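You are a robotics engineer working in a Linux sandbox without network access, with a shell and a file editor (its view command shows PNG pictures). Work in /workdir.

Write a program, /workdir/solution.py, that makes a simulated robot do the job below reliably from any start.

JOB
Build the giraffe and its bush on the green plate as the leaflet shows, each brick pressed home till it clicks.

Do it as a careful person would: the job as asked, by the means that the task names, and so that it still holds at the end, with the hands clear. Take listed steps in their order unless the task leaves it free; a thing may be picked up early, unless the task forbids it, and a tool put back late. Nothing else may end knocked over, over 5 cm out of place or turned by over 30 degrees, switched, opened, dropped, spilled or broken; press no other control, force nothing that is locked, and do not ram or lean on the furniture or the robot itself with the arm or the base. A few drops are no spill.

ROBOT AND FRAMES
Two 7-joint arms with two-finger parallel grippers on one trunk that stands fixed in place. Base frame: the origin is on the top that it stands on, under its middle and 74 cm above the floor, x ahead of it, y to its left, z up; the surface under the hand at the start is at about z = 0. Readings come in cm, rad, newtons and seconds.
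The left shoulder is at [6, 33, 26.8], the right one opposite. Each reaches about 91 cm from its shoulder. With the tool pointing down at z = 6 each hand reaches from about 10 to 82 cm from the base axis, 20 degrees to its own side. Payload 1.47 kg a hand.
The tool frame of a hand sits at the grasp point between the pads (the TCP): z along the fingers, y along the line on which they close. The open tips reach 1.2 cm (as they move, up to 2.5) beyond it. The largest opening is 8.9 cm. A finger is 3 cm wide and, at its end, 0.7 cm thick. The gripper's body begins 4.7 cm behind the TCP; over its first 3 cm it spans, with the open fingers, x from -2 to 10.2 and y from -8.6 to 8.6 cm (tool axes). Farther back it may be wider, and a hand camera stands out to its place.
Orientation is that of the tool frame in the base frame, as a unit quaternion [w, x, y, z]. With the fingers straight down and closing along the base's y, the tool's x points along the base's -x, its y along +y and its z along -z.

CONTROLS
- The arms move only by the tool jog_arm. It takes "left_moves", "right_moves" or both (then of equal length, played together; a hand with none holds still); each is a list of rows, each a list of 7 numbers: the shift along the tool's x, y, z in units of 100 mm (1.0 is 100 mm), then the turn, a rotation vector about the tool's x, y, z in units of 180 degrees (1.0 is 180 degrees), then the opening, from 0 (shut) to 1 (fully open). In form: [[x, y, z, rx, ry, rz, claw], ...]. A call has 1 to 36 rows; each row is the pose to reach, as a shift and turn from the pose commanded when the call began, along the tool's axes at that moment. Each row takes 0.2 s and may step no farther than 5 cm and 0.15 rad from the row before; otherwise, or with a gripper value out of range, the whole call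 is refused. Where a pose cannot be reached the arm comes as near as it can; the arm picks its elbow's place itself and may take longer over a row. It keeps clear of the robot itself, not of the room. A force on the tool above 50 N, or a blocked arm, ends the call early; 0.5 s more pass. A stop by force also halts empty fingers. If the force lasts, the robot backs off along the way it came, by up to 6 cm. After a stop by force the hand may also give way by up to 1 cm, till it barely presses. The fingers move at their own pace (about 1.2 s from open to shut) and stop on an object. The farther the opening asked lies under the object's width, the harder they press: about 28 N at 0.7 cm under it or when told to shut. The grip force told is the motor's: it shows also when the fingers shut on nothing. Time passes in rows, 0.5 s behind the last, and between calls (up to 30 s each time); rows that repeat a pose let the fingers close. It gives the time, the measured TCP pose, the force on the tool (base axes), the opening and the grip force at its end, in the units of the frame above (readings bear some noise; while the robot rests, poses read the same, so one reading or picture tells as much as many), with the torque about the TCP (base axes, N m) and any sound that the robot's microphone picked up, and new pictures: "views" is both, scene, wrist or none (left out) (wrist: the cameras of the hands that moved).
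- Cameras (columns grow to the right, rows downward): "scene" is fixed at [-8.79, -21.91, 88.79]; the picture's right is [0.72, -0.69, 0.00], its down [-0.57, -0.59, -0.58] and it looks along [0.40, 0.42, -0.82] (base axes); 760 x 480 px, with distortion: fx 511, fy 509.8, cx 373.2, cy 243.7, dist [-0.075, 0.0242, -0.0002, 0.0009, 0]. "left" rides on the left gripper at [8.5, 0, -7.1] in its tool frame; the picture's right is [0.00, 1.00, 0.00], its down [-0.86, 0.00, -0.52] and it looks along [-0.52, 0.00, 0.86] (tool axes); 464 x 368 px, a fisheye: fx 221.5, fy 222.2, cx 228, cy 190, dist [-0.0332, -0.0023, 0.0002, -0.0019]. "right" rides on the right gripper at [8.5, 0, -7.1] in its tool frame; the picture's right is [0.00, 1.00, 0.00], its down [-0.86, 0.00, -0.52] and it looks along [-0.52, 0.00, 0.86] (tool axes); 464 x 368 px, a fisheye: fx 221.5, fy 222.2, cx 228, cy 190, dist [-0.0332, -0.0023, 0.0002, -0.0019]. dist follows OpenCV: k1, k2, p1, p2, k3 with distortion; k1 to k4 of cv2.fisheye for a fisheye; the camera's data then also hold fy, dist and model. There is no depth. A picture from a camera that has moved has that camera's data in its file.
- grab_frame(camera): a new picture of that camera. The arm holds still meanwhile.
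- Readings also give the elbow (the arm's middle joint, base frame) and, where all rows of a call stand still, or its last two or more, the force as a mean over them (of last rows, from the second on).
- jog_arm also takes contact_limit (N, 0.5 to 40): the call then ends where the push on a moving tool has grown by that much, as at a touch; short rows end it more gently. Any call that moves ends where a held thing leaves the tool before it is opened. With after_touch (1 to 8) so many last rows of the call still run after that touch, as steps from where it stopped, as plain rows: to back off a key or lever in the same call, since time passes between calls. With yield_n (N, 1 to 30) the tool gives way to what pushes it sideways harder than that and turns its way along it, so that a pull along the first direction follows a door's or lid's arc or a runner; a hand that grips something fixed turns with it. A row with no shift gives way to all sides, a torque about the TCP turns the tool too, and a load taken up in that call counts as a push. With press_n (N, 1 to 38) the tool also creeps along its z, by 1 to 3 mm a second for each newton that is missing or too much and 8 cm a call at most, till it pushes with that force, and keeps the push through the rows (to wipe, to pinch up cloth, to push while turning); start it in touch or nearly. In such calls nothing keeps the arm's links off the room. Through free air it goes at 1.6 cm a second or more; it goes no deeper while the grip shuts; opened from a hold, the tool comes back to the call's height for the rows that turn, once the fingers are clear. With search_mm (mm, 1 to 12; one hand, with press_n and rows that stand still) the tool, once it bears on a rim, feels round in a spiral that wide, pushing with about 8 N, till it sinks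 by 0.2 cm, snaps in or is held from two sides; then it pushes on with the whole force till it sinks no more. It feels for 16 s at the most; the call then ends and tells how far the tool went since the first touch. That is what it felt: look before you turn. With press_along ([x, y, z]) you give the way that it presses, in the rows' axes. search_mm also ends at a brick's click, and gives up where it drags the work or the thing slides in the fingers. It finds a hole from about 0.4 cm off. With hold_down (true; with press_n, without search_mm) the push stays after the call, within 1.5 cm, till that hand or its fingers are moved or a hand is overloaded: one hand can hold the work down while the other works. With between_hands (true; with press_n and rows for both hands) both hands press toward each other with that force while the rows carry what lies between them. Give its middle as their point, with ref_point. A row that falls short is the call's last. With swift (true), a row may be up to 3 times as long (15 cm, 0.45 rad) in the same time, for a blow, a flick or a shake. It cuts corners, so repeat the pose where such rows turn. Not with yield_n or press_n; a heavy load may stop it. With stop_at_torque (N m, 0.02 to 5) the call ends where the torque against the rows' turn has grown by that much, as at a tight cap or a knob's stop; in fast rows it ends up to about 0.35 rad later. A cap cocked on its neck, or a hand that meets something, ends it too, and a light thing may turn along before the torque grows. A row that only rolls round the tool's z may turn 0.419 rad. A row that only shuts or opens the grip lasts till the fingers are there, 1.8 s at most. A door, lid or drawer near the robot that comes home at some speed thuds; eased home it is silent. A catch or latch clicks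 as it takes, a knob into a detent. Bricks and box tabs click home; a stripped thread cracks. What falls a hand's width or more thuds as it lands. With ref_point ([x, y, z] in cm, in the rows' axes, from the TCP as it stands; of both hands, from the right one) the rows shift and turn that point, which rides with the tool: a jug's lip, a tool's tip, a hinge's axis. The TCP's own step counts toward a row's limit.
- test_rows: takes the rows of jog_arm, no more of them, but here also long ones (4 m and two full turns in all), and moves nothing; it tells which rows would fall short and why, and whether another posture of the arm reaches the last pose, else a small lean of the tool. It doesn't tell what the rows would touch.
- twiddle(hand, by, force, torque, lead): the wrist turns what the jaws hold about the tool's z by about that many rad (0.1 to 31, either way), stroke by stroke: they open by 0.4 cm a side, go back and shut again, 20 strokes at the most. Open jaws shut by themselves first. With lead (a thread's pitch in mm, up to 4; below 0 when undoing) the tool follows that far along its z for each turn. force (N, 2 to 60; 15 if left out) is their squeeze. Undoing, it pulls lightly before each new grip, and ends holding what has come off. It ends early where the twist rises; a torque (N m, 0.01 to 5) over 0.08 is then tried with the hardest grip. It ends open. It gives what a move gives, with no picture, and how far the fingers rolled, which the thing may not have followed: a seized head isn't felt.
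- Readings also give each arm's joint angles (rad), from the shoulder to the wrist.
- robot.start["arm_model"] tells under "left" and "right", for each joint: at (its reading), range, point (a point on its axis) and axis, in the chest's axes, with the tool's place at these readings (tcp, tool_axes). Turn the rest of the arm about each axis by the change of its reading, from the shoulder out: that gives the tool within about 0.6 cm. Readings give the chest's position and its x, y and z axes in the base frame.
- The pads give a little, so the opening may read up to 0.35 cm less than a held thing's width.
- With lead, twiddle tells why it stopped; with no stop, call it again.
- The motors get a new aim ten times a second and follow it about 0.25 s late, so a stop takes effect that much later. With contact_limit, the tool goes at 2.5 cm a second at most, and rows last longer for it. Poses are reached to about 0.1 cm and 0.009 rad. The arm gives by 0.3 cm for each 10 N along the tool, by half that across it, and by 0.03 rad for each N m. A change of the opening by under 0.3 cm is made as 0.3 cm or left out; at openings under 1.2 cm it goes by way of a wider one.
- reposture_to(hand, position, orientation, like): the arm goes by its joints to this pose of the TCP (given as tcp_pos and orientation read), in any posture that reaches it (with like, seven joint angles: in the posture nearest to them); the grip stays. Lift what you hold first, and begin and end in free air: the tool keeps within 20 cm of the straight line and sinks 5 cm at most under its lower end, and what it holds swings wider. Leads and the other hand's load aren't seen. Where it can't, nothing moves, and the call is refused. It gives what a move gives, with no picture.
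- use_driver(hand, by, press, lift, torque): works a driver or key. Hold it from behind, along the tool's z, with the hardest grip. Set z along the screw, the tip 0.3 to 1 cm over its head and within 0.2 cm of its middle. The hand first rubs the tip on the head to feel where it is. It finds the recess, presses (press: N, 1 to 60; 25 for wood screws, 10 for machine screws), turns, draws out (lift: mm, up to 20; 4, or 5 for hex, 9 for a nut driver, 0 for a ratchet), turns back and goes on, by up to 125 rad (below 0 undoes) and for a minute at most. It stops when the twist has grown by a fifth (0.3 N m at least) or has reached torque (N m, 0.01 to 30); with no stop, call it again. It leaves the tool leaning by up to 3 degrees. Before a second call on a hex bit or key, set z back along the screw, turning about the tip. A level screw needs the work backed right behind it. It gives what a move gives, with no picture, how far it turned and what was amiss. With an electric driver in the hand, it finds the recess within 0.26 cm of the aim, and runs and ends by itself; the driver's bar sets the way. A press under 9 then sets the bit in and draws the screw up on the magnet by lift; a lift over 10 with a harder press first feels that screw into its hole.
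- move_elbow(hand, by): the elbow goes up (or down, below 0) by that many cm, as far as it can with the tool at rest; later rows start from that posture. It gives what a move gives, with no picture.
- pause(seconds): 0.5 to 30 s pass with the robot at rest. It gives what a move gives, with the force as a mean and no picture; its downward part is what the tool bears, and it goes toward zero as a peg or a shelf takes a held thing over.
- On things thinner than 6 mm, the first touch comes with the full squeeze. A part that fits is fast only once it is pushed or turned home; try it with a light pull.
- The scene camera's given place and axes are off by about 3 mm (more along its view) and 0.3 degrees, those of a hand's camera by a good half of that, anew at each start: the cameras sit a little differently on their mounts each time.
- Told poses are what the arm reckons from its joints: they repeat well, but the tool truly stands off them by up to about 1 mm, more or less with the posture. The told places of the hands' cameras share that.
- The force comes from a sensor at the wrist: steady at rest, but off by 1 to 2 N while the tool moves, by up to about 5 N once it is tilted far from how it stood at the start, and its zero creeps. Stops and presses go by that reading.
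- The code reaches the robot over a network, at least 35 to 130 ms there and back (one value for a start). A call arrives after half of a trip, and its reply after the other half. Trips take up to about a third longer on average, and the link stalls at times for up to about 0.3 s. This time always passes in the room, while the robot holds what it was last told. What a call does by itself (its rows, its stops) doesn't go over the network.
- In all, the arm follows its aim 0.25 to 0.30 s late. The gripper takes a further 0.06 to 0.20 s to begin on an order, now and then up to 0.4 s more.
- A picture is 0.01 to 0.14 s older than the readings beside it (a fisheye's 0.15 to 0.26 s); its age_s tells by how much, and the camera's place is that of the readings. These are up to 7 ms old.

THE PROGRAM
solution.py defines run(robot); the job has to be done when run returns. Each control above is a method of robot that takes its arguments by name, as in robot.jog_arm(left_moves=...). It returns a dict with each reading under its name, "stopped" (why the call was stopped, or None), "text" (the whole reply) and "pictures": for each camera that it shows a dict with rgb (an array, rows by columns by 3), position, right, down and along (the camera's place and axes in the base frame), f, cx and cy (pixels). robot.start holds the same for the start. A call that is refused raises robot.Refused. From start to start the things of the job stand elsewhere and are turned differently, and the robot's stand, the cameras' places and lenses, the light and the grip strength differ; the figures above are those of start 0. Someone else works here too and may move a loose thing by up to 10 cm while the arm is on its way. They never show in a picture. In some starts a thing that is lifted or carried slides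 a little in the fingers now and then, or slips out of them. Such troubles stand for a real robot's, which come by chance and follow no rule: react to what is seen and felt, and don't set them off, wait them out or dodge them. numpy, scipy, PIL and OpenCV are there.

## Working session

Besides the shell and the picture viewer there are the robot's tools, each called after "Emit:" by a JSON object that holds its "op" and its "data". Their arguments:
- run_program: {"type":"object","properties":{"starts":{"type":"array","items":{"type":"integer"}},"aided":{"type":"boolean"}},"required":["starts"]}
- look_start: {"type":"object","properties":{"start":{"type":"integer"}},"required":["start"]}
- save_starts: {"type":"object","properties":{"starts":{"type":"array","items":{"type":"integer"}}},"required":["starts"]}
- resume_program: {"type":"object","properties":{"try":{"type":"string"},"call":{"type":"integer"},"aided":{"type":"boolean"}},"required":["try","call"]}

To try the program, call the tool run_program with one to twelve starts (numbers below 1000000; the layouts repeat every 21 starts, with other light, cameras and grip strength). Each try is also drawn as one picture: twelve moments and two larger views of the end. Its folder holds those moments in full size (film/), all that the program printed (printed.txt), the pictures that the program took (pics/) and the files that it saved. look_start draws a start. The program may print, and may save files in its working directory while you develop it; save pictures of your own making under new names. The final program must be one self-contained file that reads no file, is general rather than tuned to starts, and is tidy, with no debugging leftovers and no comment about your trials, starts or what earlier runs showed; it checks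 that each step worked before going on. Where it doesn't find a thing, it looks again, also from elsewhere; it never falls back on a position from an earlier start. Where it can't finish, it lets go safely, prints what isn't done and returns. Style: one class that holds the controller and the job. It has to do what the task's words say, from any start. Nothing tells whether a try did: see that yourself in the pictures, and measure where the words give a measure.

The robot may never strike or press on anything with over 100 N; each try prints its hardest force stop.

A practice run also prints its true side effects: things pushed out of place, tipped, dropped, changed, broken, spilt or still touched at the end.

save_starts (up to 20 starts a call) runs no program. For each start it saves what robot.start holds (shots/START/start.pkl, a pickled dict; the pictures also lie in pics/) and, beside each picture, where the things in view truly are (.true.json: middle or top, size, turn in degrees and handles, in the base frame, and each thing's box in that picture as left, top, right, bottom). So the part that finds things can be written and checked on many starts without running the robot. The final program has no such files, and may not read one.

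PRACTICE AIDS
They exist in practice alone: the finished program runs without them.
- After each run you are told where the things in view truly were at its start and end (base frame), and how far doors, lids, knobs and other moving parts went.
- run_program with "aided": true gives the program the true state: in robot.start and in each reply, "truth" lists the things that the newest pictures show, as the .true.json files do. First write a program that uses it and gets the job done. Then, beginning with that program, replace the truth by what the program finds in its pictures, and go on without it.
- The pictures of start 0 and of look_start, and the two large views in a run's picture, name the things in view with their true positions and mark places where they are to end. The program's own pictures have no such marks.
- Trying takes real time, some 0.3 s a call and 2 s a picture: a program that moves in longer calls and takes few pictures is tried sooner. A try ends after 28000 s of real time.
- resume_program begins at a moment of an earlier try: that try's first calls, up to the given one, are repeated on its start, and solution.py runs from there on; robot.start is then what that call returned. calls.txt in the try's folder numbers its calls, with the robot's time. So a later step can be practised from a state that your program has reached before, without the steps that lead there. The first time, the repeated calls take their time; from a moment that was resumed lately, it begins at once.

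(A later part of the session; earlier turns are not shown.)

```bash
cd /workdir; cat src/00_head.py src/10_geom.py src/15_view.py
```

```text
"""Builds the brick giraffe and its bush on the green plate.

Lengths are in cm, angles in rad, and a pose is a 4 x 4 matrix. A brick's frame
lies in the middle of its underside, z through the studs, x along its length
(downhill on a sloped brick).
"""
from itertools import chain, islice, product
from types import SimpleNamespace as Record

import cv2
import numpy as np
from scipy.spatial.transform import Rotation

PITCH, LAYER, PLATE = 1.6, 1.92, 0.64
STUD_HEIGHT, STUD_RADIUS, STUD_BORE = 0.44, 0.47, 0.30
PLAY, LIP, WALL = 0.015, 0.5, 0.28

# Studs along, studs across, form.
SHAPES = {
    "plate": (8, 6, "box"), "2x2": (2, 2, "box"), "2x3": (3, 2, "box"), "2x6": (6, 2, "box"),
    "2x2 slope": (2, 2, "slope"), "2x3 slope": (3, 2, "slope"),
    "2x2 round": (2, 2, "round"), "1x1 round": (1, 1, "round"),
}
KINDS = {
    "green": ["plate"], "lime": ["2x2 round"], "orange": ["2x2"], "brown": ["2x2", "1x1 round"],
    "yellow": ["2x2", "2x2 slope", "2x3", "2x3 slope", "2x6"],
}

# The leaflet's steps in their order: colour, kind, middle on the plate (in studs), layer, quarter turns.
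STEPS = [
    ("lime", "2x2 round", 0, -2, 0, 0), ("brown", "2x2", -2, 1, 0, 0), ("brown", "2x2", 2, 1, 0, 0),
    ("yellow", "2x2", -2, 1, 1, 0), ("yellow", "2x2", 2, 1, 1, 0),
    ("yellow", "2x6", 0, 1, 2, 0),
    ("yellow", "2x2 slope", -2, 1, 3, 2), ("orange", "2x2", 0, 1, 3, 0), ("yellow", "2x2", 2, 1, 3, 0),
    ("yellow", "2x2 slope", 0, 1, 4, 2), ("orange", "2x2", 2, 1, 4, 0),
    ("yellow", "2x2", 2, 1, 5, 0), ("orange", "2x2", 2, 1, 6, 0),
    ("yellow", "2x3", 2.5, 1, 7, 0),
    ("yellow", "2x3 slope", 2.5, 1, 8, 0),
    ("brown", "1x1 round", 1.5, 0.5, 9, 0), ("brown", "1x1 round", 1.5, 1.5, 9, 0),
]
LEAFLET_WIDTH, LEAFLET_DEPTH, LEAFLET_RIDGE, LEAFLET_HEIGHT = 42.0, 19.3, 14.4, 26.5

SHOULDERS = {"left": np.array([6.0, 33.0, 0.0]), "right": np.array([6.0, -33.0, 0.0])}
SIDES = {"left": 1, "right": -1}
FULL_GAP, MAX_TWIST, PAD = 8.89, 2.85, 1.6
SURVEY_HEIGHT, PICK_HOVER, PLACE_HOVER, PLACE_NEAR = 32.0, 6.5, 4.2, 0.75
SURVEY_RADII = (36.0, 29.0, 44.0)
ARM_LEAN = 0.4  # how far the arm gives outward for each cm that it gives upward
ON_STUDS = 0.37  # how high over its seat the tool stays while the brick stands on top of the studs
DRAG_FORCE, HELD_FORCE, TAMP_FORCES = 6.0, 19.0, (30.0, 40.0)
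RUB = 0.1 * np.array([(0, 0), (1, 0), (1, 1), (0, 0), (-1, -1), (-1, 0), (0, 0), (1, -1), (0, -1), (0, 0),
                      (0, 1), (-1, 1), (0, 0), (0, 0)])
SEARCH = [(0, 0), (0, 0), (0.15, 0), (-0.15, 0), (0, 0.15), (0, -0.15)]
PITCH_RANGE = np.radians([-33, 57])  # how far the fingers can lean with their tips on the table
# Ways to take a brick that is awkward to get at: the fingers' pitch and their shift along the brick.
LEANS = list(product(np.radians([0, -15, 20, -25, -33, 35, 47, 57]), (0, 0.45, -0.45, 0.9, -0.9, 1.35, -1.35)))
# Ways to put the finger tips on a thing to slide it: twist, pitch and roll.
DRAG_LEANS = [(twist, pitch, 0) for twist in (0, 1.0, -1.0) for pitch in (0, -0.3, -0.55)] + [
    (side * twist, 0, side * roll) for side in (1, -1) for twist in (1.57, 1.25, 1.9) for roll in (0.65, 0.75, 0.85)]
MAX_SETBACKS = 8  # in a row, with no brick built between them


class GiraffeBuilder:
    def __init__(self, robot):
        self.robot, self.reply = robot, robot.start
        self.nudges = [self.pose(nudge[:3], nudge[3:]) for nudge in 1e-4 * np.eye(6)]
        self.shapes = {name: self.make_shape(name) for name in SHAPES}
        self.slots = [Record(colour=colour, shape=self.shapes[name],
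                             place=self.pose([x * PITCH, y * PITCH, PLATE + layer * LAYER], [0, 0, turns * np.pi / 2]))
                      for colour, name, x, y, layer, turns in STEPS]
        self.mounts = {}  # each hand camera's pose in its tool frame
        self.aims = {hand: self.tool(hand) for hand in SIDES}  # the tool poses last asked for
        self.gaps = {hand: FULL_GAP for hand in SIDES}  # the openings last asked for
        self.clicks = 0  # how many were heard so far
        self.rest = np.zeros(3)  # the force that the working hand last read in free air
        self.hand = "left"  # the hand at work; the other one is parked
        self.held = None  # the brick in that hand, with its pose in the tool frame
        self.plate = None  # the plate's pose
        self.failed = []  # hands and tool poses that were tried in vain
        self.built = []  # the slots that are filled
        self.bricks = []  # the loose bricks
        self.handled = None  # the colour and kind of the brick that the fingers last went for
        self.upset = {}  # where bricks of a colour and kind may have fallen or tipped over
        self.surveys = 0
        self.leaflet = None  # the pose of the middle of its front edge, x pointing behind it
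        self.table = np.zeros((0, 2))  # places where things were found, so that there is table between them

    # ---------------------------------------------------------------- geometry

    @staticmethod
    def pose(place=(0, 0, 0), turn=(0, 0, 0)):
        """The pose with that origin and that rotation vector."""
        pose = np.eye(4)
        pose[:3, :3] = cv2.Rodrigues(np.array(turn, float))[0]
        pose[:3, 3] = place
        return pose

    @staticmethod
    def carry(pose, points):
        """Points of a pose's frame, in the frame around it."""
        return np.asarray(points) @ pose[:3, :3].T + pose[:3, 3]

    @staticmethod
    def within(pose, points):
        """Points of the frame around a pose, in the pose's frame."""
        return (np.asarray(points) - pose[:3, 3]) @ pose[:3, :3]

    @staticmethod
    def wrap(angle):
        return (angle + np.pi) % (2 * np.pi) - np.pi

    @staticmethod
    def yaw(pose):
        return np.arctan2(pose[1, 0], pose[0, 0])

    def spun(self, pose, angle):
        """A pose turned about its own z."""
        return pose @ self.pose(turn=[0, 0, angle])

    def raised(self, tool, height):
        """A tool pose drawn up, and back where the fingers lean."""
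        return self.pose(height * np.r_[-tool[:2, 2], 1]) @ tool

    def flat(self, pose):
        """A pose set level on the table."""
        return self.pose([*pose[:2, 3], 0], [0, 0, self.yaw(pose)])

    @staticmethod
    def between(start, goal):
        """The shift and the rotation vector from one pose to another, in the first one's axes."""
        change = np.linalg.inv(start) @ goal
        return change[:3, 3], Rotation.from_matrix(change[:3, :3]).as_rotvec()

    @staticmethod
    def line(a, b, weight=1.0, step=0.2):
        """Edge samples (point, tangent, weight) along a line, short of its ends."""
        a, b = np.array(a, float), np.array(b, float)
        length = np.linalg.norm(b - a)
        along = np.linspace(0.14, length - 0.14, max(2, int(length / step)))[:, None]
        tangent = (b - a) / length
        return np.hstack([a + along * tangent, np.tile([*tangent, weight], (len(along), 1))])

    @staticmethod
    def ring(middle, radius, count, weight=1.0):
        """Edge samples round a level circle."""
        angle = (np.arange(count) + 0.5) * 2 * np.pi / count
        cos, sin, zero = np.cos(angle), np.sin(angle), np.zeros(count)
        return np.c_[middle + radius * np.c_[cos, sin, zero], -sin, cos, zero, zero + weight]

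    def cylinder(self, radius, top, weight=1.0):
        """The edges, corners and bounding planes of an upright cylinder."""
        edges = np.vstack([self.ring([0, 0, z], radius, int(30.7 * radius), weight) for z in (0, top)])
        planes = [[*normal, radius] for normal in self.ring([0, 0, 0], 1, 32)[:, :3]] + [[0, 0, 1, top], [0, 0, -1, 0]]
        return Record(form="round", half=np.array([radius] * 2), top=top, studs=np.zeros((0, 3)), edges=edges,
                      corners=edges[:, :3], planes=np.array(planes), hollow=self.ring([0, 0, 0], radius - WALL, 24))

    def prism(self, x, y, top, form):
        """The same for a plain or a sloped block."""
        profile = [(-x, 0), (x, 0), (x, top), (-x, top)]
        if form == "slope":
            profile[2:3] = [(x, LIP), (PITCH - PLAY - x, top)]
        edges, planes = [], [[0, 1, 0, y], [0, -1, 0, y]]
        for (ax, az), (bx, bz) in zip(profile, profile[1:] + profile[:1]):
            edges += [self.line((ax, side, az), (bx, side, bz)) for side in (-y, y)]
            edges.append(self.line((ax, -y, az), (ax, y, az)))
            normal = np.array([bz - az, 0, ax - bx]) / np.hypot(bz - az, ax - bx)
            planes.append([*normal, normal @ (ax, 0, az)])
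        inner = np.array([[1, 1, 0], [-1, 1, 0], [-1, -1, 0], [1, -1, 0]]) * [x - WALL, y - WALL, 0]
        return Record(form=form, half=np.array([x, y]), top=top, edges=np.vstack(edges), planes=np.array(planes),
                      corners=np.array([(px, side, pz) for px, pz in profile for side in (-y, y)]),
                      hollow=np.vstack([self.line(inner[i - 1], inner[i]) for i in range(4)]))

    def make_shape(self, name):
        """One kind of brick as it stands upright, with the ways in which it can lie after a fall."""
        long, wide, form = SHAPES[name]
        x, y = long * PITCH / 2 - PLAY, wide * PITCH / 2 - PLAY
        top = PLATE if name == "plate" else LAYER
        shape = self.cylinder(x, top) if form == "round" else self.prism(x, y, top, form)
        shape.name, shape.kind, shape.twins = name, shape, 1 if form == "slope" else 4 if long == wide else 2
        shape.studs = np.array([[(i - (long - 1) / 2) * PITCH, (j - (wide - 1) / 2) * PITCH, top + STUD_HEIGHT]
                                for i in range(1 if form == "slope" else long) for j in range(wide)])
        rims = np.vstack([self.ring(stud, STUD_RADIUS, 10)[:, :3] for stud in shape.studs])
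        waist = [self.ring([0, 0, share * top], x, 16)[:, :3] for share in (0.25, 0.5, 0.75) if form == "round"]
        shape.outline = np.vstack([shape.corners, rims])
        shape.skin = np.vstack([shape.corners, rims[::2], shape.edges[::2, :3], *waist])
        shape.edges = np.vstack([shape.edges] + [self.ring(stud, STUD_BORE, 10, 0.3) for stud in shape.studs])
        shape.ups = np.array([[0.0, 0, 1]])
        downs = [(0, 0, -1), (0, 0, 1), (1, 0, 0)] + [(0, 1, 0)] * (long > wide) + [(1, 1, 0)] * (name == "2x2 round")
        if form == "slope":
            downs[1:] = (-1, 0, 0), (0, 1, 0), (0, -1, 0), (top + STUD_HEIGHT - LIP, 0, x - shape.studs[0, 0] - STUD_RADIUS)
        shape.fallen = [self.lay(shape, np.array(down) / np.linalg.norm(down)) for down in downs]
        return shape

    def lay(self, shape, down):
        """A shape as it lies when that direction of its own points down; x runs the way its studs point.

        Its ups are the directions of which one has to be turned upward next, to get it on its feet.
        """
        on_side = abs(down[2]) < 1
        ahead = [0, 0, 1] - down[2] * down if on_side else np.array([1.0, 0, 0])
        ahead /= np.linalg.norm(ahead)
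        lie = np.eye(4)
        lie[:3, :3] = ahead, np.cross(ahead, down), -down
        outline = self.carry(lie, shape.outline)
        low, high = outline.min(0), outline.max(0)
        lie[:3, 3] = -np.r_[(low + high)[:2] / 2, low[2]]
        ups = lie[None, :3, 2]
        if down[2] == 1 or (on_side and high[1] - low[1] > FULL_GAP):
            ups = np.array([[0, 1, 0], [0, -1, 0], [1, 0, 0], [-1, 0, 0]])
        body = Record(**{**vars(shape), "edges": np.vstack([shape.edges, shape.hollow]), "studs": np.zeros((0, 3))})
        stud = self.cylinder(STUD_RADIUS, STUD_HEIGHT, 0.4)
        return Record(name=shape.name, kind=shape, form="box" if on_side and shape.form == "round" else shape.form,
                      lie=lie, ups=ups, half=(high - low)[:2] / 2, top=high[2] - low[2], twins=1 if on_side else shape.twins,
                      parts=[(body, lie)] + [(stud, lie @ self.pose(top - [0, 0, STUD_HEIGHT])) for top in shape.studs],
                      **{key: self.carry(lie, getattr(shape, key)) for key in ("corners", "outline", "skin")})
    # -------------------------------------------------- gripper and hand camera

    @staticmethod
    def tip(gap):
        """How far the finger tips reach beyond the TCP at this opening."""
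        return np.sqrt(5.5 ** 2 - (gap / 2 - 0.9) ** 2) - 3.0

    def gripper_boxes(self, gap):
        """Low and high corners, in the tool frame, of boxes round the fingers and then the body."""
        tip, inner = self.tip(gap), gap / 2
        finger = np.array([[[-1.6, inner, tip - 2.0], [1.6, inner + 0.75, tip]],
                           [[-1.6, inner, -4.7], [1.6, inner + 1.35, tip - 0.45]],
                           [[-1.9, inner, -4.7], [1.9, inner + 2.0, tip - 3.9]],
                           [[-1.9, inner, -4.7], [1.9, min(inner + 4.3, 8.6), tip - 5.0]]])
        span = min(max(inner + 4.3, 6.4), 8.6)
        body = [[[-2.2, -span, -8.0], [2.2, span, -4.7]], [[0, -3.5, -11.0], [11.0, 3.5, -4.7]],
                [[-5.0, -6.0, -32.0], [5.0, 6.0, -7.7]]]
        return np.vstack([finger, np.sort(finger * [1, -1, 1], axis=1), body])

    @staticmethod
    def box_corners(boxes):
        return np.array([list(product(*box.T)) for box in boxes])

    def finger_edges(self, gap):
        """The outline of the finger ends as the hand's camera sees it."""
        tip, edges = self.tip(gap) - 0.21, []
        for side in (-1, 1):
            pad, back = side * (gap / 2 + 0.02), side * (gap / 2 + 0.7)
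            edges += [self.line((-1.46, pad, tip - 0.3), (-1.46, pad, tip - 2.4)),
                      self.line((-1.1, pad, tip), (1.0, pad, tip)),
                      self.line((1.6, back, tip - 0.2), (1.6, back, tip - 1.6)),
                      self.line((1.58, pad + side * 0.08, tip - 0.1), (1.58, back - side * 0.1, tip - 0.1), 2, 0.12)]
        return np.vstack(edges)

    @staticmethod
    def told_tool(reply, hand):
        """The tool's pose in a reply."""
        w, x, y, z = reply[hand + "_orientation"]
        tool = np.eye(4)
        tool[:3, :3], tool[:3, 3] = Rotation.from_quat([x, y, z, w]).as_matrix(), reply[hand + "_tcp_pos"]
        return tool

    def make_view(self, reply, hand):
        """A hand camera's picture with its geometry and the part of it that the gripper leaves clear."""
        picture, tool = reply["pictures"][hand], self.told_tool(reply, hand)
        if hand not in self.mounts:
            axes = Rotation.from_matrix(np.c_[picture["right"], picture["down"], picture["along"]])
            self.mounts[hand] = np.linalg.inv(tool) @ self.pose(picture["position"], axes.as_rotvec())
        rgb = np.asarray(picture["rgb"], np.float32)
        view = Record(tool=tool, eye=tool @ self.mounts[hand], gap=reply[hand + "_finger_gap"], clock=reply["clock"],
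                      smooth=cv2.GaussianBlur(rgb, (0, 0), 0.6), dist=np.array(picture["dist"]),
                      focal=np.array([picture["f"], picture["fy"]]), centre=np.array([picture["cx"], picture["cy"]]))
        covered = np.ones(rgb.shape[:2], np.uint8)
        cv2.circle(covered, tuple(np.int32(view.centre)), int(view.focal[0]), 0, -1)
        covered[:2] = covered[int(self.project(view, self.carry(tool, [1.9, 0, -4.4]))[1]):] = 1
        for corners in self.box_corners(self.gripper_boxes(view.gap)[:8]):
            self.paint(covered, self.project(view, self.carry(tool, corners)))
        view.clear = 1 - cv2.dilate(covered, np.ones((3, 3), np.uint8))
        view.colours = self.sort_colours(view)
        soft = np.log(view.smooth + 25)
        view.relief = np.linalg.norm(soft - cv2.medianBlur(soft, 5), axis=2) + 1e-4
        return view

    @staticmethod
    def paint(mask, pixels, value=1):
        """Fills the convex hull of these pixels."""
        cv2.fillConvexPoly(mask, cv2.convexHull(np.int32(np.round(pixels * 16))), value, cv2.LINE_8, 4)
        return mask

    def calibrate(self, hand, replies):
        """Corrects where the camera sits on the hand, from how the fingers lie in its pictures."""
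        fits = []
        for reply in replies:
            view = self.make_view(reply, hand)
            edges = self.finger_edges(view.gap)
            for depth in (-0.5, 0, 0.5):
                fit = self.fit(view, view.tool @ self.pose([0, 0, depth]), lambda pose: edges,
                               [0.5] * 3 + [1e-4] * 3, (8, 6, 4, 2.5, 1.5, 1.5))
                fits.append((fit.score, self.within(view.tool, fit.pose[:3, 3])))
        best = max(score for score, _ in fits)
        self.mounts[hand][:3, 3] -= np.median([shift for score, shift in fits if score > best - 0.1], axis=0)
```

```bash
cd /workdir; cat src/20_fit.py; sed -n 1,200p src/30_find.py
```

```text
    # ------------------------------------------------- fitting models to edges

    def project(self, view, points):
        """Where points of the base frame lie in a hand camera's picture."""
        seen = self.within(view.eye, points)
        aside = np.hypot(seen[..., 0], seen[..., 1]) + 1e-9
        angle = np.minimum(np.arctan2(aside, seen[..., 2]), 1.5)
        radius = angle * np.polyval([*view.dist[::-1], 1], angle ** 2)
        return seen[..., :2] * (radius / aside)[..., None] * view.focal + view.centre

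    def back_project(self, view, pixels, height):
        """Where the rays of these pixels meet a level plane."""
        flat = (np.asarray(pixels, float) - view.centre) / view.focal
        radius = np.linalg.norm(flat, axis=-1, keepdims=True) + 1e-9
        angle = radius
        for _ in range(6):
            angle = radius / np.polyval([*view.dist[::-1], 1], np.minimum(angle, 1.4) ** 2)
        ray = np.concatenate([flat / radius * np.sin(angle), np.cos(angle)], -1) @ view.eye[:3, :3].T
        return view.eye[:3, 3] + ray * (height - view.eye[2, 3]) / np.minimum(ray[..., 2:], -1e-3)

    @staticmethod
    def sample(image, pixels, mode=cv2.INTER_NEAREST):
        """An image's values at pixels given in an array of any shape; zero outside."""
        flat = pixels.reshape(-1, 2).astype(np.float32)
        grid = np.vstack([flat, np.zeros((1024 - len(flat) % 1024, 2), np.float32)]).reshape(-1, 1024, 2)
        values = cv2.remap(image, grid, None, mode).reshape(-1, *image.shape[2:])
        return values[:len(flat)].reshape(pixels.shape[:-1] + image.shape[2:])

    def hidden(self, view, points, shape, pose):
        """Which points a brick hides from the camera."""
        start = self.within(pose, points)
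        way = self.within(pose, view.eye[:3, 3]) - start
        room = shape.planes[:, 3] - 0.012 - start @ shape.planes[:, :3].T
        rate = way @ shape.planes[:, :3].T + 1e-12
        enter = np.where(rate < 0, room / rate, 0).max(1)
        leave = np.where(rate > 0, room / rate, 1).min(1)
        hidden = np.maximum(enter, 0) < leave
        for share in (0.02, 0.5, 0.95):
            along = (shape.top + share * STUD_HEIGHT - start[:, 2]) / (way[:, 2] + 1e-12)
            crossing = start[:, :2] + along[:, None] * way[:, :2]
            apart = np.linalg.norm(crossing[:, None] - shape.studs[:, :2], axis=2).min(1, initial=9)
            hidden |= (along > 0) & (along < 1) & (apart < STUD_RADIUS + 0.05)
        return hidden

    def visible_edges(self, view, pose, parts, others, clear):
        """The edge samples of parts (shape, pose within pose) that the view shows."""
        found = []
        for shape, place in parts:
            edges = shape.edges
            if shape.form == "round":
                eye = self.within(pose @ place, view.eye[:3, 3])
                spread = np.arccos(min(1, shape.half[0] / (np.hypot(*eye[:2]) + 1e-9)))
                for angle in np.arctan2(eye[1], eye[0]) + np.array([-spread, spread]):
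                    foot = shape.half[0] * np.array([np.cos(angle), np.sin(angle), 0])
                    edges = np.vstack([edges, self.line(foot, foot + [0, 0, shape.top], edges[0, 6])])
            found.append(np.c_[self.carry(place, edges[:, :3]), edges[:, 3:6] @ place[:3, :3].T, edges[:, 6]])
        edges = np.vstack(found)
        edges = edges[self.sample(clear, self.project(view, self.carry(pose, edges[:, :3]))) > 0]
        for shape, place in [(shape, pose @ place) for shape, place in parts] + list(others):
            edges = edges[~self.hidden(view, self.carry(pose, edges[:, :3]), shape, place)]
        return edges

    def match_edges(self, view, pose, edges, reach):
        """For each sample: pixels to the nearest edge, its strength, and how the pose moves the sample."""
        pixels = self.project(view, self.carry(pose, edges[:, :3]))
        along = self.project(view, self.carry(pose, edges[:, :3] + 0.01 * edges[:, 3:6])) - pixels
        scale = np.linalg.norm(along, axis=1, keepdims=True) + 1e-9
        along /= scale
        across = along[:, ::-1] * [1, -1]
        steps = np.arange(-reach - 1, reach + 1.1, 0.5)
        probes = pixels[:, None] + steps[:, None] * across[:, None]
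        profile = sum(self.sample(view.smooth, probes + shift * along[:, None], cv2.INTER_CUBIC)
                      for shift in (-0.7, 0, 0.7)) / 3
        slope = np.linalg.norm(profile[:, 2:] - profile[:, :-2], axis=2)
        before, here, after = slope[:, :-2], slope[:, 1:-1], slope[:, 2:]
        steps = steps[2:-2]
        merit = (here > before) * (here >= after) * here / (here + 25) / (1 + (steps / reach) ** 2)
        best = np.arange(len(edges)), merit.argmax(1)
        bend = np.minimum(before[best] - 2 * here[best] + after[best], -1e-6)
        miss = steps[best[1]] + np.clip(0.25 * (before[best] - after[best]) / bend, -0.25, 0.25)
        strength = (merit[best] > 0) * here[best] ** 2 / (here[best] ** 2 + 36)
        moves = np.stack([((self.project(view, self.carry(pose @ nudge, edges[:, :3])) - pixels) * across).sum(1)
                          for nudge in self.nudges], 1) / 1e-4
        return miss, strength, np.minimum(1, scale[:, 0] / 0.06), moves

    def fit(self, view, guess, edges_at, spread, reaches=(4, 2.5, 1.5, 1.5)):
        """Moves a model from guess onto the picture's edges.

        spread tells how far it may be off along and about its own axes. Gives the pose,
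        the share of its edges that were found and the number of samples in sight.
        """
        stiffness = np.diag(1 / np.square(spread))
        change, pose, score, edges = np.zeros(6), guess, 0.0, []
        for reach in reaches:
            edges = edges_at(pose)
            if len(edges) < 12:
                return Record(pose=guess, score=0.0, count=0)
            miss, strength, size, moves = self.match_edges(view, pose, edges, reach)
            worth = edges[:, 6] * size
            step = np.zeros(6)
            for width in reach * np.array([0.8, 0.5, 0.3, 0.25]):
                weight = worth * strength / (1 + ((miss - moves @ step) / width) ** 2) ** 2
                step = np.linalg.solve(moves.T @ (moves * weight[:, None]) + stiffness,
                                       moves.T @ (weight * miss) - stiffness @ change)
            change += step
            pose = guess @ self.pose(change[:3], change[3:])
            score = np.average(strength * np.exp(-((miss - moves @ step) / 0.7) ** 2), weights=worth)
        return Record(pose=pose, score=score, count=len(edges))


    # ---------------------------------------------------------- finding things

    def sort_colours(self, view):
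        """A mask for each colour, judged against the table's own colour in this picture."""
        red, green, blue = np.moveaxis(np.log(view.smooth + 6), 2, 0)
        tint = np.dstack([green - red, blue - green, red])
        pixels = np.argwhere(view.clear[::4, ::4] > 0)[:, ::-1] * 4
        ground = self.back_project(view, pixels, 0)
        near = (np.linalg.norm(ground - view.eye[:3, 3], axis=1) < 1.4 * view.eye[2, 3] + 5) & (ground[:, 0] > 0)
        samples, table = self.sample(tint, pixels[near]), np.array([-0.19, -0.31, 5.2])
        for width in (0.17, 0.1, 0.1):
            alike = (np.abs(samples - table) < [width, 1.3 * width, 0.8]).all(1)
            table = np.median(samples[alike], axis=0) if alike.any() else table
        greener, bluer, lighter = np.moveaxis(tint - table, 2, 0)
        reddish = greener < np.maximum(0.32 * bluer - 0.14, -0.4)
        masks = {"green": greener > np.maximum(0.28 - 0.4 * bluer, 0.27),
                 "brown": (lighter < -0.42) & (greener < -0.07) & (greener > -0.45) & (bluer > -0.3 + 0.3 * lighter),
                 "pale": (bluer > 0.14) & (greener > 0.06) & (lighter > -0.7),
                 "table": (np.abs(greener) < 0.08) & (np.abs(bluer) < 0.17) & (lighter > -0.9)}
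        masks["brown"] &= reddish | (bluer > -0.25)
        masks["lime"] = (greener > 0.11) & (bluer < -0.03) & ~masks["green"]
        masks["orange"] = reddish & ~masks["brown"] & (lighter > -0.9)
        masks["yellow"] = (bluer < -0.27) & (greener < 0.04) & ~reddish
        return {name: mask.astype(np.uint8) & view.clear for name, mask in masks.items()}

    def silhouette(self, view, shape, pose):
        return self.paint(np.zeros_like(view.clear), self.project(view, self.carry(pose, shape.outline)))

    @staticmethod
    def hull(pixels):
        """The convex hull of pixels, its area and its middle."""
        hull = cv2.convexHull(np.float32(pixels))
        moments = cv2.moments(hull)
        area = moments["m00"] + 1e-6
        return hull, area, np.array([moments["m10"], moments["m01"]]) / area

    @staticmethod
    def disc(radius):
        return cv2.getStructuringElement(cv2.MORPH_ELLIPSE, (2 * radius + 1,) * 2)

    def blobs(self, mask):
        """The hulls of the patches in a mask."""
        mask = cv2.morphologyEx(cv2.morphologyEx(mask, cv2.MORPH_CLOSE, self.disc(1)), cv2.MORPH_OPEN, self.disc(1))
        hulls = map(self.hull, cv2.findContours(mask, cv2.RETR_EXTERNAL, cv2.CHAIN_APPROX_SIMPLE)[0])
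        return [patch for patch in hulls if patch[1] >= 16]

    def patches(self, view, colour):
        """The hulls of the patches of one colour that have table around them."""
        for patch in self.blobs(view.colours[colour]):
            around = self.fringe(self.paint(np.zeros_like(view.clear), patch[0])) & (view.clear > 0)
            if view.colours["table"][around].sum() > 0.3 * around.sum():
                yield patch

    def fringe(self, mask):
        return cv2.dilate(mask, self.disc(5)) > cv2.dilate(mask, self.disc(2))

    def guesses(self, view, patch, shape, floor=0.0):
        """Poses of a shape on a level floor whose silhouette is most like the patch, with the likeness."""
        hull, area, middle = patch
        height, found = floor + shape.top / 2, []
        place = self.back_project(view, middle, height)
        step = np.radians(3 if shape.half.max() > 4 else 7.5)
        for turn in [0] if shape.form == "round" else np.arange(0, 2 * np.pi / shape.twins - 0.01, step):
            pose = self.pose([*place[:2], floor], [0, 0, turn])
            outline, size, centre = self.hull(self.project(view, self.carry(pose, shape.outline)))
            pose[:3, 3] += place - self.back_project(view, centre, height)
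            shared = cv2.intersectConvexConvex(hull, np.float32(outline + (middle - centre)))[0]
            found.append((shared / (area + size - shared), pose))
        if shape is self.shapes["2x2 round"] and found[0][0] > 0.45:
            return [(found[0][0], self.spun(found[0][1], turn * np.pi / 10)) for turn in range(5)]
        return [guess for i, guess in enumerate(found)
                if guess[0] >= max(found[i - 1][0], found[(i + 1) % len(found)][0], 0.45)]

    def fit_on_table(self, view, guess, parts, reaches):
        """Fits parts that stand together on the table."""
        spread = [0.7, 0.7, 0.004 * view.eye[2, 3], 2e-3, 2e-3, 0.2 if len(parts[0][0].studs) > 1 else 1e-4]
        return self.fit(view, guess, lambda pose: self.visible_edges(view, pose, parts, [], view.clear), spread, reaches)

    def stud_score(self, view, shape, pose):
        """From 0 to 1: whether studs show where this brick has them and a slope looks plain."""
        if shape.form == "round":
            return 1.0
        spots = shape.studs[:, None] + np.vstack([self.ring([0, 0, 0], r, 8)[:, :3] for r in (0.15, 0.35)])
        studs = np.sort(self.sample(view.relief, self.project(view, self.carry(pose, spots))).mean(1))
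        if shape.form == "box":
            return min(1.0, studs[:len(studs) // 2].mean() / studs[len(studs) // 2:].mean() / 0.65)
        x, y = shape.half
        face = np.linspace([PITCH - x, 0, LAYER], [x, 0, LIP], 9)[2:-2, None] + np.linspace(
            [0, 0.5 - y, 0], [0, y - 0.5, 0], 9)
        face = face.reshape(-1, 3)[~self.hidden(view, self.carry(pose, face.reshape(-1, 3)), shape, pose)]
        if len(face) < 10:
            return 0.8
        plain = self.sample(view.relief, self.project(view, self.carry(pose, face))).mean()
        return np.clip((1 - plain / studs.mean()) / 0.55, 0, 1)

    def sighting(self, view, colour, shape, guess):
        """A brick fitted from a guess, with its merit as an account of the picture."""
        fit = self.fit_on_table(view, guess, [(shape, np.eye(4))], (4, 2.5, 1.5, 1.5))
        inside = self.silhouette(view, shape, fit.pose)
        around, own = self.fringe(inside), view.colours[colour] > 0
        inside, merit = inside > 0, 0.0
        if fit.score > 0.38 and view.clear[inside].mean() > 0.85 and own[inside].mean() > 0.15:
            bleached = ~own & (view.smooth[..., 0] > np.percentile(view.smooth[..., 0][around], 40))
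            merit = (fit.score + own[inside].mean() + 0.75 * bleached[inside].mean() + 0.04 * shape.half[0]
                     - (own | (view.clear == 0))[around].mean() + 0.3 * self.stud_score(view, shape, fit.pose))
        return Record(colour=colour, shape=shape, pose=self.flat(fit.pose), merit=merit, seen=1, trusted=True,
                      range=self.range(view, fit.pose), clock=view.clock)

    @staticmethod
    def range(view, pose):
        return np.linalg.norm(pose[:3, 3] - view.eye[:3, 3])

    def overlap(self, one, other):
        """Whether two loose bricks would share their room."""
        for a, b in ((one, other), (other, one)):
            core = np.vstack([b.shape.corners * [0.5, 0.5, 0], [0, 0, 0]]) + [0, 0, b.shape.top / 2]
            apart = np.abs(self.within(a.pose, self.carry(b.pose, core)) - [0, 0, a.shape.top / 2])
            if (apart < np.r_[a.shape.half + 0.2, a.shape.top / 2 + 0.4]).all(1).any():
                return True
        return False

    def in_sight(self, view, shape, pose):
        """The share of a thing's outline that lies in the clear part of a view."""
        return self.sample(view.clear, self.project(view, self.carry(pose, shape.outline))).mean()

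    def without(self, view, parts):
        """A view with these parts (shape, pose) blanked out."""
        covered = np.zeros_like(view.clear)
        for shape, pose in parts:
            covered |= self.silhouette(view, shape, pose)
        clear = view.clear & (1 - cv2.dilate(covered, self.disc(3)))
        colours = {name: mask & clear for name, mask in view.colours.items()}
        return Record(**{**vars(view), "clear": clear, "colours": colours})

    def is_on_table(self, pose):
        """Whether a loose thing can stand there."""
        if self.leaflet is not None:
            behind, aside, _ = self.within(self.leaflet, pose[:3, 3])
            if behind > 0 and abs(aside) < LEAFLET_WIDTH / 2:
                return False
        return pose[0, 3] > -8 and min(np.hypot(*(pose[:3, 3] - foot)[:2]) for foot in SHOULDERS.values()) > 6.5

    def forget(self, bricks):
        self.bricks = [brick for brick in self.bricks if not any(brick is gone for gone in bricks)]

    def second_guesses(self, view, old):
        """New sightings of a known brick: as it was, and as any brick with the same footprint."""
        turns = 4 if old.shape.half[0] == old.shape.half[1] else 2
        for shape in (self.shapes[name] for name in KINDS[old.colour]):
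            if (shape.half == old.shape.half).all():
                for turn in range(turns // shape.twins):
                    new = self.sighting(view, old.colour, shape, self.spun(old.pose, turn * 2 * np.pi / turns))
                    new.merit += 0.05 * (shape is old.shape and turn == 0)
                    yield new

    def outdoes(self, view, new, old):
        """Whether a new sighting is to be believed rather than an older one at its place."""
        if not new.trusted:
            return not old.trusted and new.merit - old.merit > 0.03 * (new.range - old.range) - 0.1
        close = new.range < 21 and self.in_sight(view, old.shape, old.pose) > 0.85
        return new.range < max(old.range + 6, 25) and (new.shape is old.shape or close or new.merit > old.merit)

    def floors(self, view, pixel):
        """The heights of the table and of those studs of the model on which a thing seen at this pixel may rest."""
        floors = {0.0}
        for shape, pose in self.standing():
            height = pose[2, 3] + shape.top + STUD_HEIGHT
            place = self.within(pose, self.back_project(view, pixel, height + 1.0))
            outside = (np.abs(place[:2]) - shape.half).max()
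            if outside < 0.8:
                floors.add(round(height, 2))
            if outside < -1.5:
                floors.discard(0.0)
        return floors

    def sink(self, shape, pose):
        """How far a brick at that pose can sink till it rests on the table or the model."""
        points = self.carry(pose, shape.skin)
        heights = [points[:, 2]]
        for part, place in self.standing():
            local = self.within(place, points)
            over = (np.abs(local[:, :2]) < part.half - 0.5).all(1) & (local[:, 2] > -1.0)
            heights.append(local[over, 2] - part.top - 0.75 * STUD_HEIGHT)
        return np.concatenate(heights).min()

    def stray_sighting(self, view, colour, shape, guess, known, others):
        """A fallen brick fitted from a guess; known masks what other bricks of its colour account for."""
        fit = self.fit(view, guess, lambda pose: self.visible_edges(view, pose, shape.parts, others, view.clear),
                       [0.7, 0.7, 0.25, 0.12, 0.12, 0.25], (7, 4, 2.5, 1.5, 1.5))
        body, *studs = (self.paint(np.zeros_like(known), self.project(view, self.carry(fit.pose @ place, part.corners)))
                        for part, place in shape.parts)
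        inside, own = body + sum(studs) > 0, view.colours[colour] > 0
        rim = cv2.dilate(np.uint8(inside), self.disc(4)) > cv2.dilate(np.uint8(inside), self.disc(1))
        if fit.score < 0.3 or view.clear[rim].mean() < 0.8 or (own & (known == 0))[inside].mean() < 0.15:
            return None
        hollow, frame = np.zeros_like(known), fit.pose @ shape.lie
        if self.within(frame, view.eye[:3, 3])[2] < 0:
            self.paint(hollow, self.project(view, self.carry(frame, shape.kind.hollow[:, :3])))
        light = view.smooth.max(2)
```

```bash
cd /workdir; sed -n 201,400p src/30_find.py; cat src/40_motion.py
```

```text
        dark = light < 0.55 * np.percentile(light[inside], 75)
        tilt, sink = np.arccos(min(1.0, fit.pose[2, 2])), self.sink(shape, fit.pose)
        merit = (0.6 + fit.score + (own | (hollow > 0))[inside].mean() - (dark != (hollow > 0))[inside].mean()
                 - (1.5 * (own & (known == 0)) + (view.clear == 0))[rim].mean()
                 - 0.15 * tilt - 0.12 * abs(sink) + 0.03 * shape.lie[2, 2])
        ray = fit.pose[:3, 3] - view.eye[:3, 3]
        pose = self.pose(-ray * sink / ray[2]) @ fit.pose
        if shape is shape.kind.fallen[0] and tilt < 0.12 and pose[2, 3] < 0.3:
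            shape, pose = shape.kind, self.flat(pose)
        return Record(colour=colour, shape=shape, pose=pose, merit=merit, seen=1, trusted=False,
                      range=self.range(view, pose), clock=view.clock)

    def tilted(self, shape, pose, turn):
        """A pose tilted about the shape's middle and raised so that it stays over its floor."""
        middle = self.pose([0, 0, shape.top / 2])
        tilted = pose @ middle @ self.pose(turn=turn) @ np.linalg.inv(middle)
        return self.pose([0, 0, 0.5 * (pose[2, 3] - self.carry(tilted, shape.outline)[:, 2].min())]) @ tilted

    def stray_sightings(self, view, colour):
        """The best account of each patch of a colour that neither the model nor a trusted brick explains."""
        settled = [brick for brick in self.bricks if brick.trusted]
        others = self.standing() + [(brick.shape, brick.pose) for brick in settled]
        known = np.zeros_like(view.clear)
        for (shape, pose), own in zip(others, ["green"] + [thing.colour for thing in self.built + settled]):
            if own == colour:
                known |= cv2.dilate(self.silhouette(view, shape, pose), self.disc(2))
        shapes = [shape for name in KINDS[colour]
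                  for shape in self.shapes[name].fallen[:None if (colour, name) in self.upset else 1]]
        for patch in self.blobs(view.colours[colour] & (1 - known)):
            floors = self.floors(view, patch[2])
            place = self.pose(self.back_project(view, patch[2], max(floors) + 1))
            if self.range(view, place) > max(1.42 * view.eye[2, 3] + 2, 25) or not self.is_on_table(place):
                continue
            guesses = sorted(((like, shape, pose) for shape, floor in product(shapes, floors)
                              for like, pose in self.guesses(view, patch, shape, floor)), key=lambda guess: -guess[0])
            guesses = [(shape, pose) for like, shape, pose in guesses[:20] if like > guesses[0][0] - 0.2]
            near, found = [(shape, pose) for shape, pose in others if np.hypot(*(pose - place)[:2, 3]) < 12], []
            for turn in [(0, 0, 0), (0.4, 0, 0), (-0.4, 0, 0), (0, 0.4, 0), (0, -0.4, 0)]:
                found += filter(None, (self.stray_sighting(view, colour, shape, self.tilted(shape, pose, turn), known, near)
                                       for shape, pose in guesses))
                if self.range(view, place) > 25 or not found or any(brick.merit > 1.9 for brick in found):
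                    break
            yield from sorted(found, key=lambda brick: -brick.merit)[:1]

    def upright_sightings(self, view, colour):
        """Sightings of bricks that stand on the table, for each patch of a colour."""
        for patch in self.patches(view, colour):
            if np.linalg.norm(self.back_project(view, patch[2], 1) - view.eye[:3, 3]) < 1.42 * view.eye[2, 3] + 2:
                guesses = sorted(((like, name, pose) for name in KINDS[colour]
                                  for like, pose in self.guesses(view, patch, self.shapes[name])),
                                 key=lambda guess: -guess[0])
                yield from (self.sighting(view, colour, self.shapes[name], pose)
                            for like, name, pose in guesses[:6] if like > guesses[0][0] - 0.17)

    def note_bricks(self, view):
        """Brings the list of loose bricks up to date with what a view shows well."""
        table, upset, found = self.without(view, self.standing()), {colour for colour, _ in self.upset}, []
        for old in self.bricks:
            distance, scene = self.range(view, old.pose), table if old.trusted else view
            if distance < max(1.42 * view.eye[2, 3] + 2, 25) and self.in_sight(scene, old.shape, old.pose) > 0.85:
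                if scene.colours[old.colour][self.silhouette(view, old.shape, old.pose) > 0].mean() < 0.06:
                    self.forget([old])
                elif old.trusted and distance < max(old.range + 6, 25):
                    again = list(self.second_guesses(table, old))
                    old.trusted = old.colour not in upset or any(new.merit > 1.3 for new in again)
                    found += again
        for colour in ("yellow", "orange", "brown", "lime"):
            found += self.stray_sightings(view, colour) if colour in upset else self.upright_sightings(table, colour)
        taken = []
        for new in sorted(found, key=lambda brick: -brick.merit - brick.trusted):
            if new.merit > 1.3 and self.is_on_table(new.pose) and not any(self.overlap(new, other) for other in taken):
                taken.append(new)
                rivals = [old for old in self.bricks if self.overlap(new, old)]
                for old in rivals:
                    old.seen = new.seen = max(new.seen, old.seen + 1)
                    if not old.trusted and np.linalg.norm((new.pose - old.pose)[:3, 3]) < 1.0:
                        old.clock = view.clock
                if all(self.outdoes(table, new, old) for old in rivals):
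                    self.forget(rivals)
                    self.bricks.append(new)

    def model(self):
        """The plate and what is built on it, as (shape, pose on the plate)."""
        return [(self.shapes["plate"], np.eye(4))] + [(slot.shape, slot.place) for slot in self.built]

    def standing(self, steps=None):
        """The model's parts as (shape, pose): as it is, or after so many steps."""
        parts = [(self.shapes["plate"], np.eye(4))] + [(slot.shape, slot.place) for slot in self.slots]
        count = 1 + (len(self.built) if steps is None else steps)
        return [] if self.plate is None else [(shape, self.plate @ place) for shape, place in parts[:count]]

    def model_fit(self, view, guess, reaches):
        """The model fitted from a guess; green outside its plate counts against it."""
        fit = self.fit_on_table(view, guess, self.model(), reaches)
        plate = self.silhouette(view, self.shapes["plate"], fit.pose)
        green = view.colours["green"] > 0
        inside = (green & (plate > 0)).sum()
        if fit.count < 60 or inside < 0.12 * (plate & view.clear).sum():
            fit.score = 0.0
        fit.score -= (green & (cv2.dilate(plate, self.disc(12)) > cv2.dilate(plate, self.disc(2)))).sum() / (inside + 1)
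        return fit

    def find_model(self, view):
        """The best fit of the model in a view, where it was or wherever green shows; None if there is none."""
        wide = (10, 7, 4, 2.5, 1.5, 1.5)
        fits = [] if self.plate is None else [self.model_fit(view, self.plate, wide[2:])]
        if not fits or fits[0].score < 0.58:
            guesses = [] if self.plate is None else [self.plate]
            for patch in self.patches(view, "green"):
                for _, pose in sorted(self.guesses(view, patch, self.shapes["plate"]), key=lambda g: -g[0])[:2]:
                    guesses += [pose, self.spun(pose, np.pi)] if self.built else [pose]
            fits += [self.model_fit(view, guess, wide) for guess in guesses if self.is_on_table(guess)]
        best = max(fits, key=lambda fit: fit.score, default=None)
        if best is None or best.score < 0.45 - 0.005 * len(self.built):
            return None
        if not self.built and self.plate is not None and best.pose[:2, 0] @ self.plate[:2, 0] < 0:
            best.pose = self.spun(best.pose, np.pi)
        return best

    def find_leaflet(self, views):
        """The pose of the leaflet's front edge: paper behind it, table before it and at its ends."""
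        cell = 0.5
        x, y = np.meshgrid(np.arange(15, 85, cell), np.arange(-80, 80, cell), indexing="ij")
        ground = np.dstack([x, y, 0 * x])
        paper, table, seen = (np.zeros(x.shape, np.float32) for _ in range(3))
        for view in views:
            pixels = self.project(view, ground)
            near = np.linalg.norm(ground - view.eye[:3, 3], axis=2) < 70
            paper += near * self.sample(view.colours["pale"], pixels)
            table += near * self.sample(view.colours["table"], pixels)
            seen += near * self.sample(view.clear, pixels)
        evidence = np.where(table > 0.3 * seen, -1, paper / np.maximum(seen, 1)).astype(np.float32)
        span = np.arange(-27, 27.1, cell)
        around = np.dstack([*np.meshgrid(span, span, indexing="ij"), np.zeros((len(span),) * 2)])
        best = (250, None)
        for turn in np.radians(np.arange(-40, 41, 2)):
            behind, aside, _ = np.moveaxis(self.within(self.pose(turn=[0, 0, turn]), around), 2, 0)
            inner = (behind > 0) & (np.abs(aside) < LEAFLET_WIDTH / 2)
            band = (np.abs(behind) < 3) & (np.abs(aside) < LEAFLET_WIDTH / 2 + 4)
            match = cv2.filter2D(evidence, -1, np.float32(band * (2 * inner - 1)), borderType=cv2.BORDER_CONSTANT)
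            match -= 0.5 * cv2.filter2D(np.maximum(-evidence, 0), -1, np.float32(band), borderType=cv2.BORDER_CONSTANT)
            if match.max() > best[0]:
                best = (match.max(), self.pose(ground.reshape(-1, 3)[match.argmax()], [0, 0, turn]))
        return best[1]

    # ------------------------------------------------------------------ moving

    def tool(self, hand=None):
        return self.told_tool(self.reply, hand or self.hand)

    def attitude(self, heading, pitch=0.0, roll=0.0):
        """Fingers down and the camera's side toward heading; pitch swings the fingers that way, roll to the left."""
        return self.pose(turn=Rotation.from_euler("ZYX", [heading, -pitch, np.pi + roll]).as_rotvec())

    def stance(self, hand, pose):
        """A tool pose as seen from its shoulder: radius, bearing, height, twist of the wrist, pitch, roll."""
        x, y, z = pose[:3, 3] - SHOULDERS[hand]
        bearing = np.arctan2(y, x)
        return np.array([np.hypot(x, y), bearing, z, self.wrap(self.yaw(pose) - bearing),
                         np.arcsin(np.clip(pose[2, 0], -1, 1)), np.arctan2(-pose[2, 1], -pose[2, 2])])

    def stance_pose(self, hand, radius, bearing, height, twist=0.0, pitch=0.0, roll=0.0):
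        place = SHOULDERS[hand] + [radius * np.cos(bearing), radius * np.sin(bearing), height]
        return self.pose(place) @ self.attitude(bearing + twist, pitch, roll)

    def present_stance(self, hand):
        """The hand's stance, with the twist counted the way round that the wrist has turned."""
        stance, wrist = self.stance(hand, self.tool(hand)), SIDES[hand] * self.reply[hand + "_joint angles"][6]
        stance[3] = wrist + self.wrap(stance[3] - wrist)
        return stance

    def sweep(self, hand, stances):
        """Poses, a row apart, that lead through these stances."""
        poses = []
        for a, b in zip(stances, stances[1:]):
            radius, bearing, height, twist, *lean = b - a
            count = int(np.ceil(max(np.linalg.norm([radius, height, bearing * max(a[0], b[0])]) / 3.5,
                                    np.linalg.norm([bearing + twist, *lean]) / 0.125) - 0.02))
            poses += [self.stance_pose(hand, *a + (b - a) * step / count) for step in range(1, count + 1)]
        return poses or [self.stance_pose(hand, *stances[-1])]

    def straight(self, start, goal, step=2.0):
        """Poses, a row apart, along a straight way."""
        shift, turn = self.between(start, goal)
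        count = int(max(np.linalg.norm(shift) / step, np.linalg.norm(turn) / 0.1)) + 1
        return [start @ self.pose(shift * row / count, turn * row / count) for row in range(1, count + 1)]

    def rows(self, hand, poses):
        claw = min(1.0, self.gaps[hand] / FULL_GAP)
        return {hand + "_moves": [[*map(float, np.r_[shift / 10, turn / np.pi]), float(claw)]
                                  for shift, turn in (self.between(self.aims[hand], pose) for pose in poses)]}

    def jog(self, hand, poses, **options):
        """One call that moves through poses, in touch with something or not."""
        self.reply = self.robot.jog_arm(**self.rows(hand, poses), **options)
        self.aims[hand] = self.tool(hand) if self.reply["stopped"] else poses[-1]
        self.clicks += self.reply["text"].count("click")
        self.check_hold()

    def move(self, hand, poses, picture=False, **options):
        """Moves through free air and checks that the hand got there."""
        poses = list(poses) + [poses[-1]] * 2 * picture
        for first in range(0, len(poses), 36):
            part = poses[first:first + 36]
            if picture and first + 36 >= len(poses):
                options["views"] = "wrist"
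            self.jog(hand, part, **options)
            shift, turn = self.between(part[-1], self.tool(hand))
            share = 0.25 if np.linalg.norm(shift) < 0.3 and np.linalg.norm(turn) < 0.02 else 1.0
            self.aims[hand] = part[-1] @ self.pose(share * shift, share * turn)
            if self.reply["stopped"] or np.linalg.norm(shift) > 0.7 or np.linalg.norm(turn) > 0.06:
                raise RuntimeError(f"the {hand} hand did not get through: {self.reply['stopped'] or 'out of reach'}")

    def load(self):
        """The force on the working hand, less what it read in free air."""
        return self.reply[self.hand + "_force"] - self.rest

    def go(self, goal, step=2.0, **options):
        """Moves the working hand straight to goal."""
        self.move(self.hand, self.straight(self.aims[self.hand], goal, step), **options)

    def check_hold(self):
        if self.held and (self.reply[self.hand + "_finger_gap"] < 0.9 or "left the tool" in (self.reply["stopped"] or "")):
            self.held = None
            raise RuntimeError("the brick has slipped out of the fingers")

    def set_gap(self, gap):
        self.gaps[self.hand] = gap
        self.jog(self.hand, [self.aims[self.hand]] * 2)
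        return self.reply[self.hand + "_finger_gap"]

    def view(self, hand):
        """What the hand's camera shows now."""
        if hand not in self.reply.get("pictures", {}):
            self.reply = {**self.reply, **self.robot.grab_frame(camera=hand)}
        return self.make_view(self.reply, hand)

    def obstacles(self, but=None, steps=None):
        """Points on all that a hand has to keep clear of, with the model as it is or after so many steps (-1: none)."""
        things = self.standing(steps) + [(brick.shape, brick.pose) for brick in self.bricks if brick is not but]
        points = [self.carry(pose, shape.skin) for shape, pose in things]
        for foot, radius in ((SHOULDERS["left"], 7.7), (SHOULDERS["right"], 7.7), (np.zeros(3), 6.0)):
            points += [self.ring(foot + [0, 0, z], radius, 48 if z < 6 else 24)[:, :3] for z in range(1, 30, 2)]
        if self.leaflet is not None:
            ridge = [LEAFLET_RIDGE, 0, LEAFLET_HEIGHT]
            profile = np.vstack([np.linspace([-0.5, 0, 0], ridge, 20), np.linspace(ridge, [LEAFLET_DEPTH, 0, 0], 12)])
            across = np.linspace([0, -LEAFLET_WIDTH / 2 - 0.5, 0], [0, LEAFLET_WIDTH / 2 + 0.5, 0], 22)
            points.append(self.carry(self.leaflet, (profile[:, None] + across).reshape(-1, 3)))
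        return np.vstack(points)

    def hand_boxes(self, gap, load=None):
        """The gripper's boxes, its body with a margin, and a box round the brick that it carries."""
        boxes = self.gripper_boxes(gap)
        boxes[8:] += [[-0.4] * 3, [0.4] * 3]
        if load is not None:
            corners = self.carry(load.pose, load.shape.corners)
            boxes = np.vstack([boxes, [[corners.min(0), corners.max(0)]]])
        return boxes

    def clearance(self, poses, boxes, points):
        """How near the hand comes, at any of these poses, to the points or the table."""
        least, corners = 3.0, self.box_corners(boxes).reshape(-1, 3)
        low, high = corners.min(0) - least, corners.max(0) + least
        for pose in poses:
            local = self.within(pose, points)
            local = local[((local > low) & (local < high)).all(1)][:, None]
            apart = np.linalg.norm(np.maximum(np.maximum(boxes[:, 0] - local, local - boxes[:, 1]), 0), axis=2)
            least = min(apart.min(initial=least), self.carry(pose, corners)[:, 2].min())
            if least <= 0:
                break
        return least

    def reaches(self, hand, poses):
        """Whether the arm can follow these poses from where it is."""
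        return "fall short" not in self.robot.test_rows(**self.rows(hand, poses))["text"]

    def route(self, hand, goal, inner, outer):
        """The lowest free way to goal that swings round the shoulder between two radii; None if there is none."""
        start, end = self.present_stance(hand), self.stance(hand, goal)
        points = self.obstacles()
        boxes = self.hand_boxes(max(self.gaps[hand], self.reply[hand + "_finger_gap"]), self.held)
        at_start, at_goal = (self.clearance([pose], boxes, points) for pose in (self.tool(hand), goal))
        ways = [[start, end]] if np.linalg.norm(self.between(self.tool(hand), goal)[0]) < 3 else []
        lowest = max(start[2], end[2])
        if np.linalg.norm(self.tool(hand)[:2, 3] - goal[:2, 3]) > 8:
            lowest = max(lowest, max(place[2, 3] + shape.top for shape, place in self.model()) + 4.5)
        for height in np.r_[np.arange(lowest, 33, 3.5), 37.0]:
            ways.append([start, *([np.clip(radius, inner, outer), bearing, height, *turns]
                                  for radius, bearing, _, *turns in (start, end)), end])
        for way in ways if at_goal > 0 else []:
            poses = self.sweep(hand, np.array(way))
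            if self.clearance(poses, boxes, points) >= max(0.05, min(1.5, at_start - 0.2, at_goal - 0.2)):
                return poses[:-1] + [goal]
        return None

    def follow(self, hand, poses, then=(), picture=True):
        """Follows a way stretch by stretch, with the elbow kept up; False where the arm would fall short."""
        stops = [*range(len(poses) - 6, 0, -14)][::-1] + [len(poses)]
        for first, last in zip([0] + stops, stops):
            if abs(self.reply[hand + "_joint angles"][2]) > 0.3:
                self.reply = self.robot.move_elbow(hand=hand, by=30)
                self.check_hold()
            final = last == len(poses)
            if not self.reaches(hand, poses[first:last] + list(then) * final):
                return False
            self.move(hand, poses[first:last], picture and final)
        return True

    def travel(self, hand, goal, then=(), picture=True):
        """Takes a hand to goal; False if it finds no way there, or could not go on from there to then."""
        self.use(hand)
        for inner, outer in ((24, 58), (18, 66), (34, 34)):
            way = self.route(hand, goal, inner, outer)
            if way and self.follow(hand, way, then, picture):
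                return True
            if way and np.linalg.norm(self.between(self.tool(hand), goal)[0]) < 22 and inner == 24:
                break
        return False

    def hover(self, hand, pose, height, picture=True):
        """Takes a hand over a pose that it is to go down to; notes the pose if it is beyond reach."""
        arrived = self.travel(hand, self.raised(pose, height), [pose], picture)
        if not arrived:
            self.failed.append((hand, pose))
        return arrived

    def parking(self, hand):
        return self.stance_pose(hand, 42, 1.45 * SIDES[hand], 37)

    def park(self):
        if not self.travel(self.hand, self.parking(self.hand), picture=False):
            raise RuntimeError(f"the {self.hand} hand finds no way aside")

    def use(self, hand):
        """Makes this the hand at work, with the other one out of its way."""
        if hand != self.hand:
            self.park()
        self.hand = hand
```

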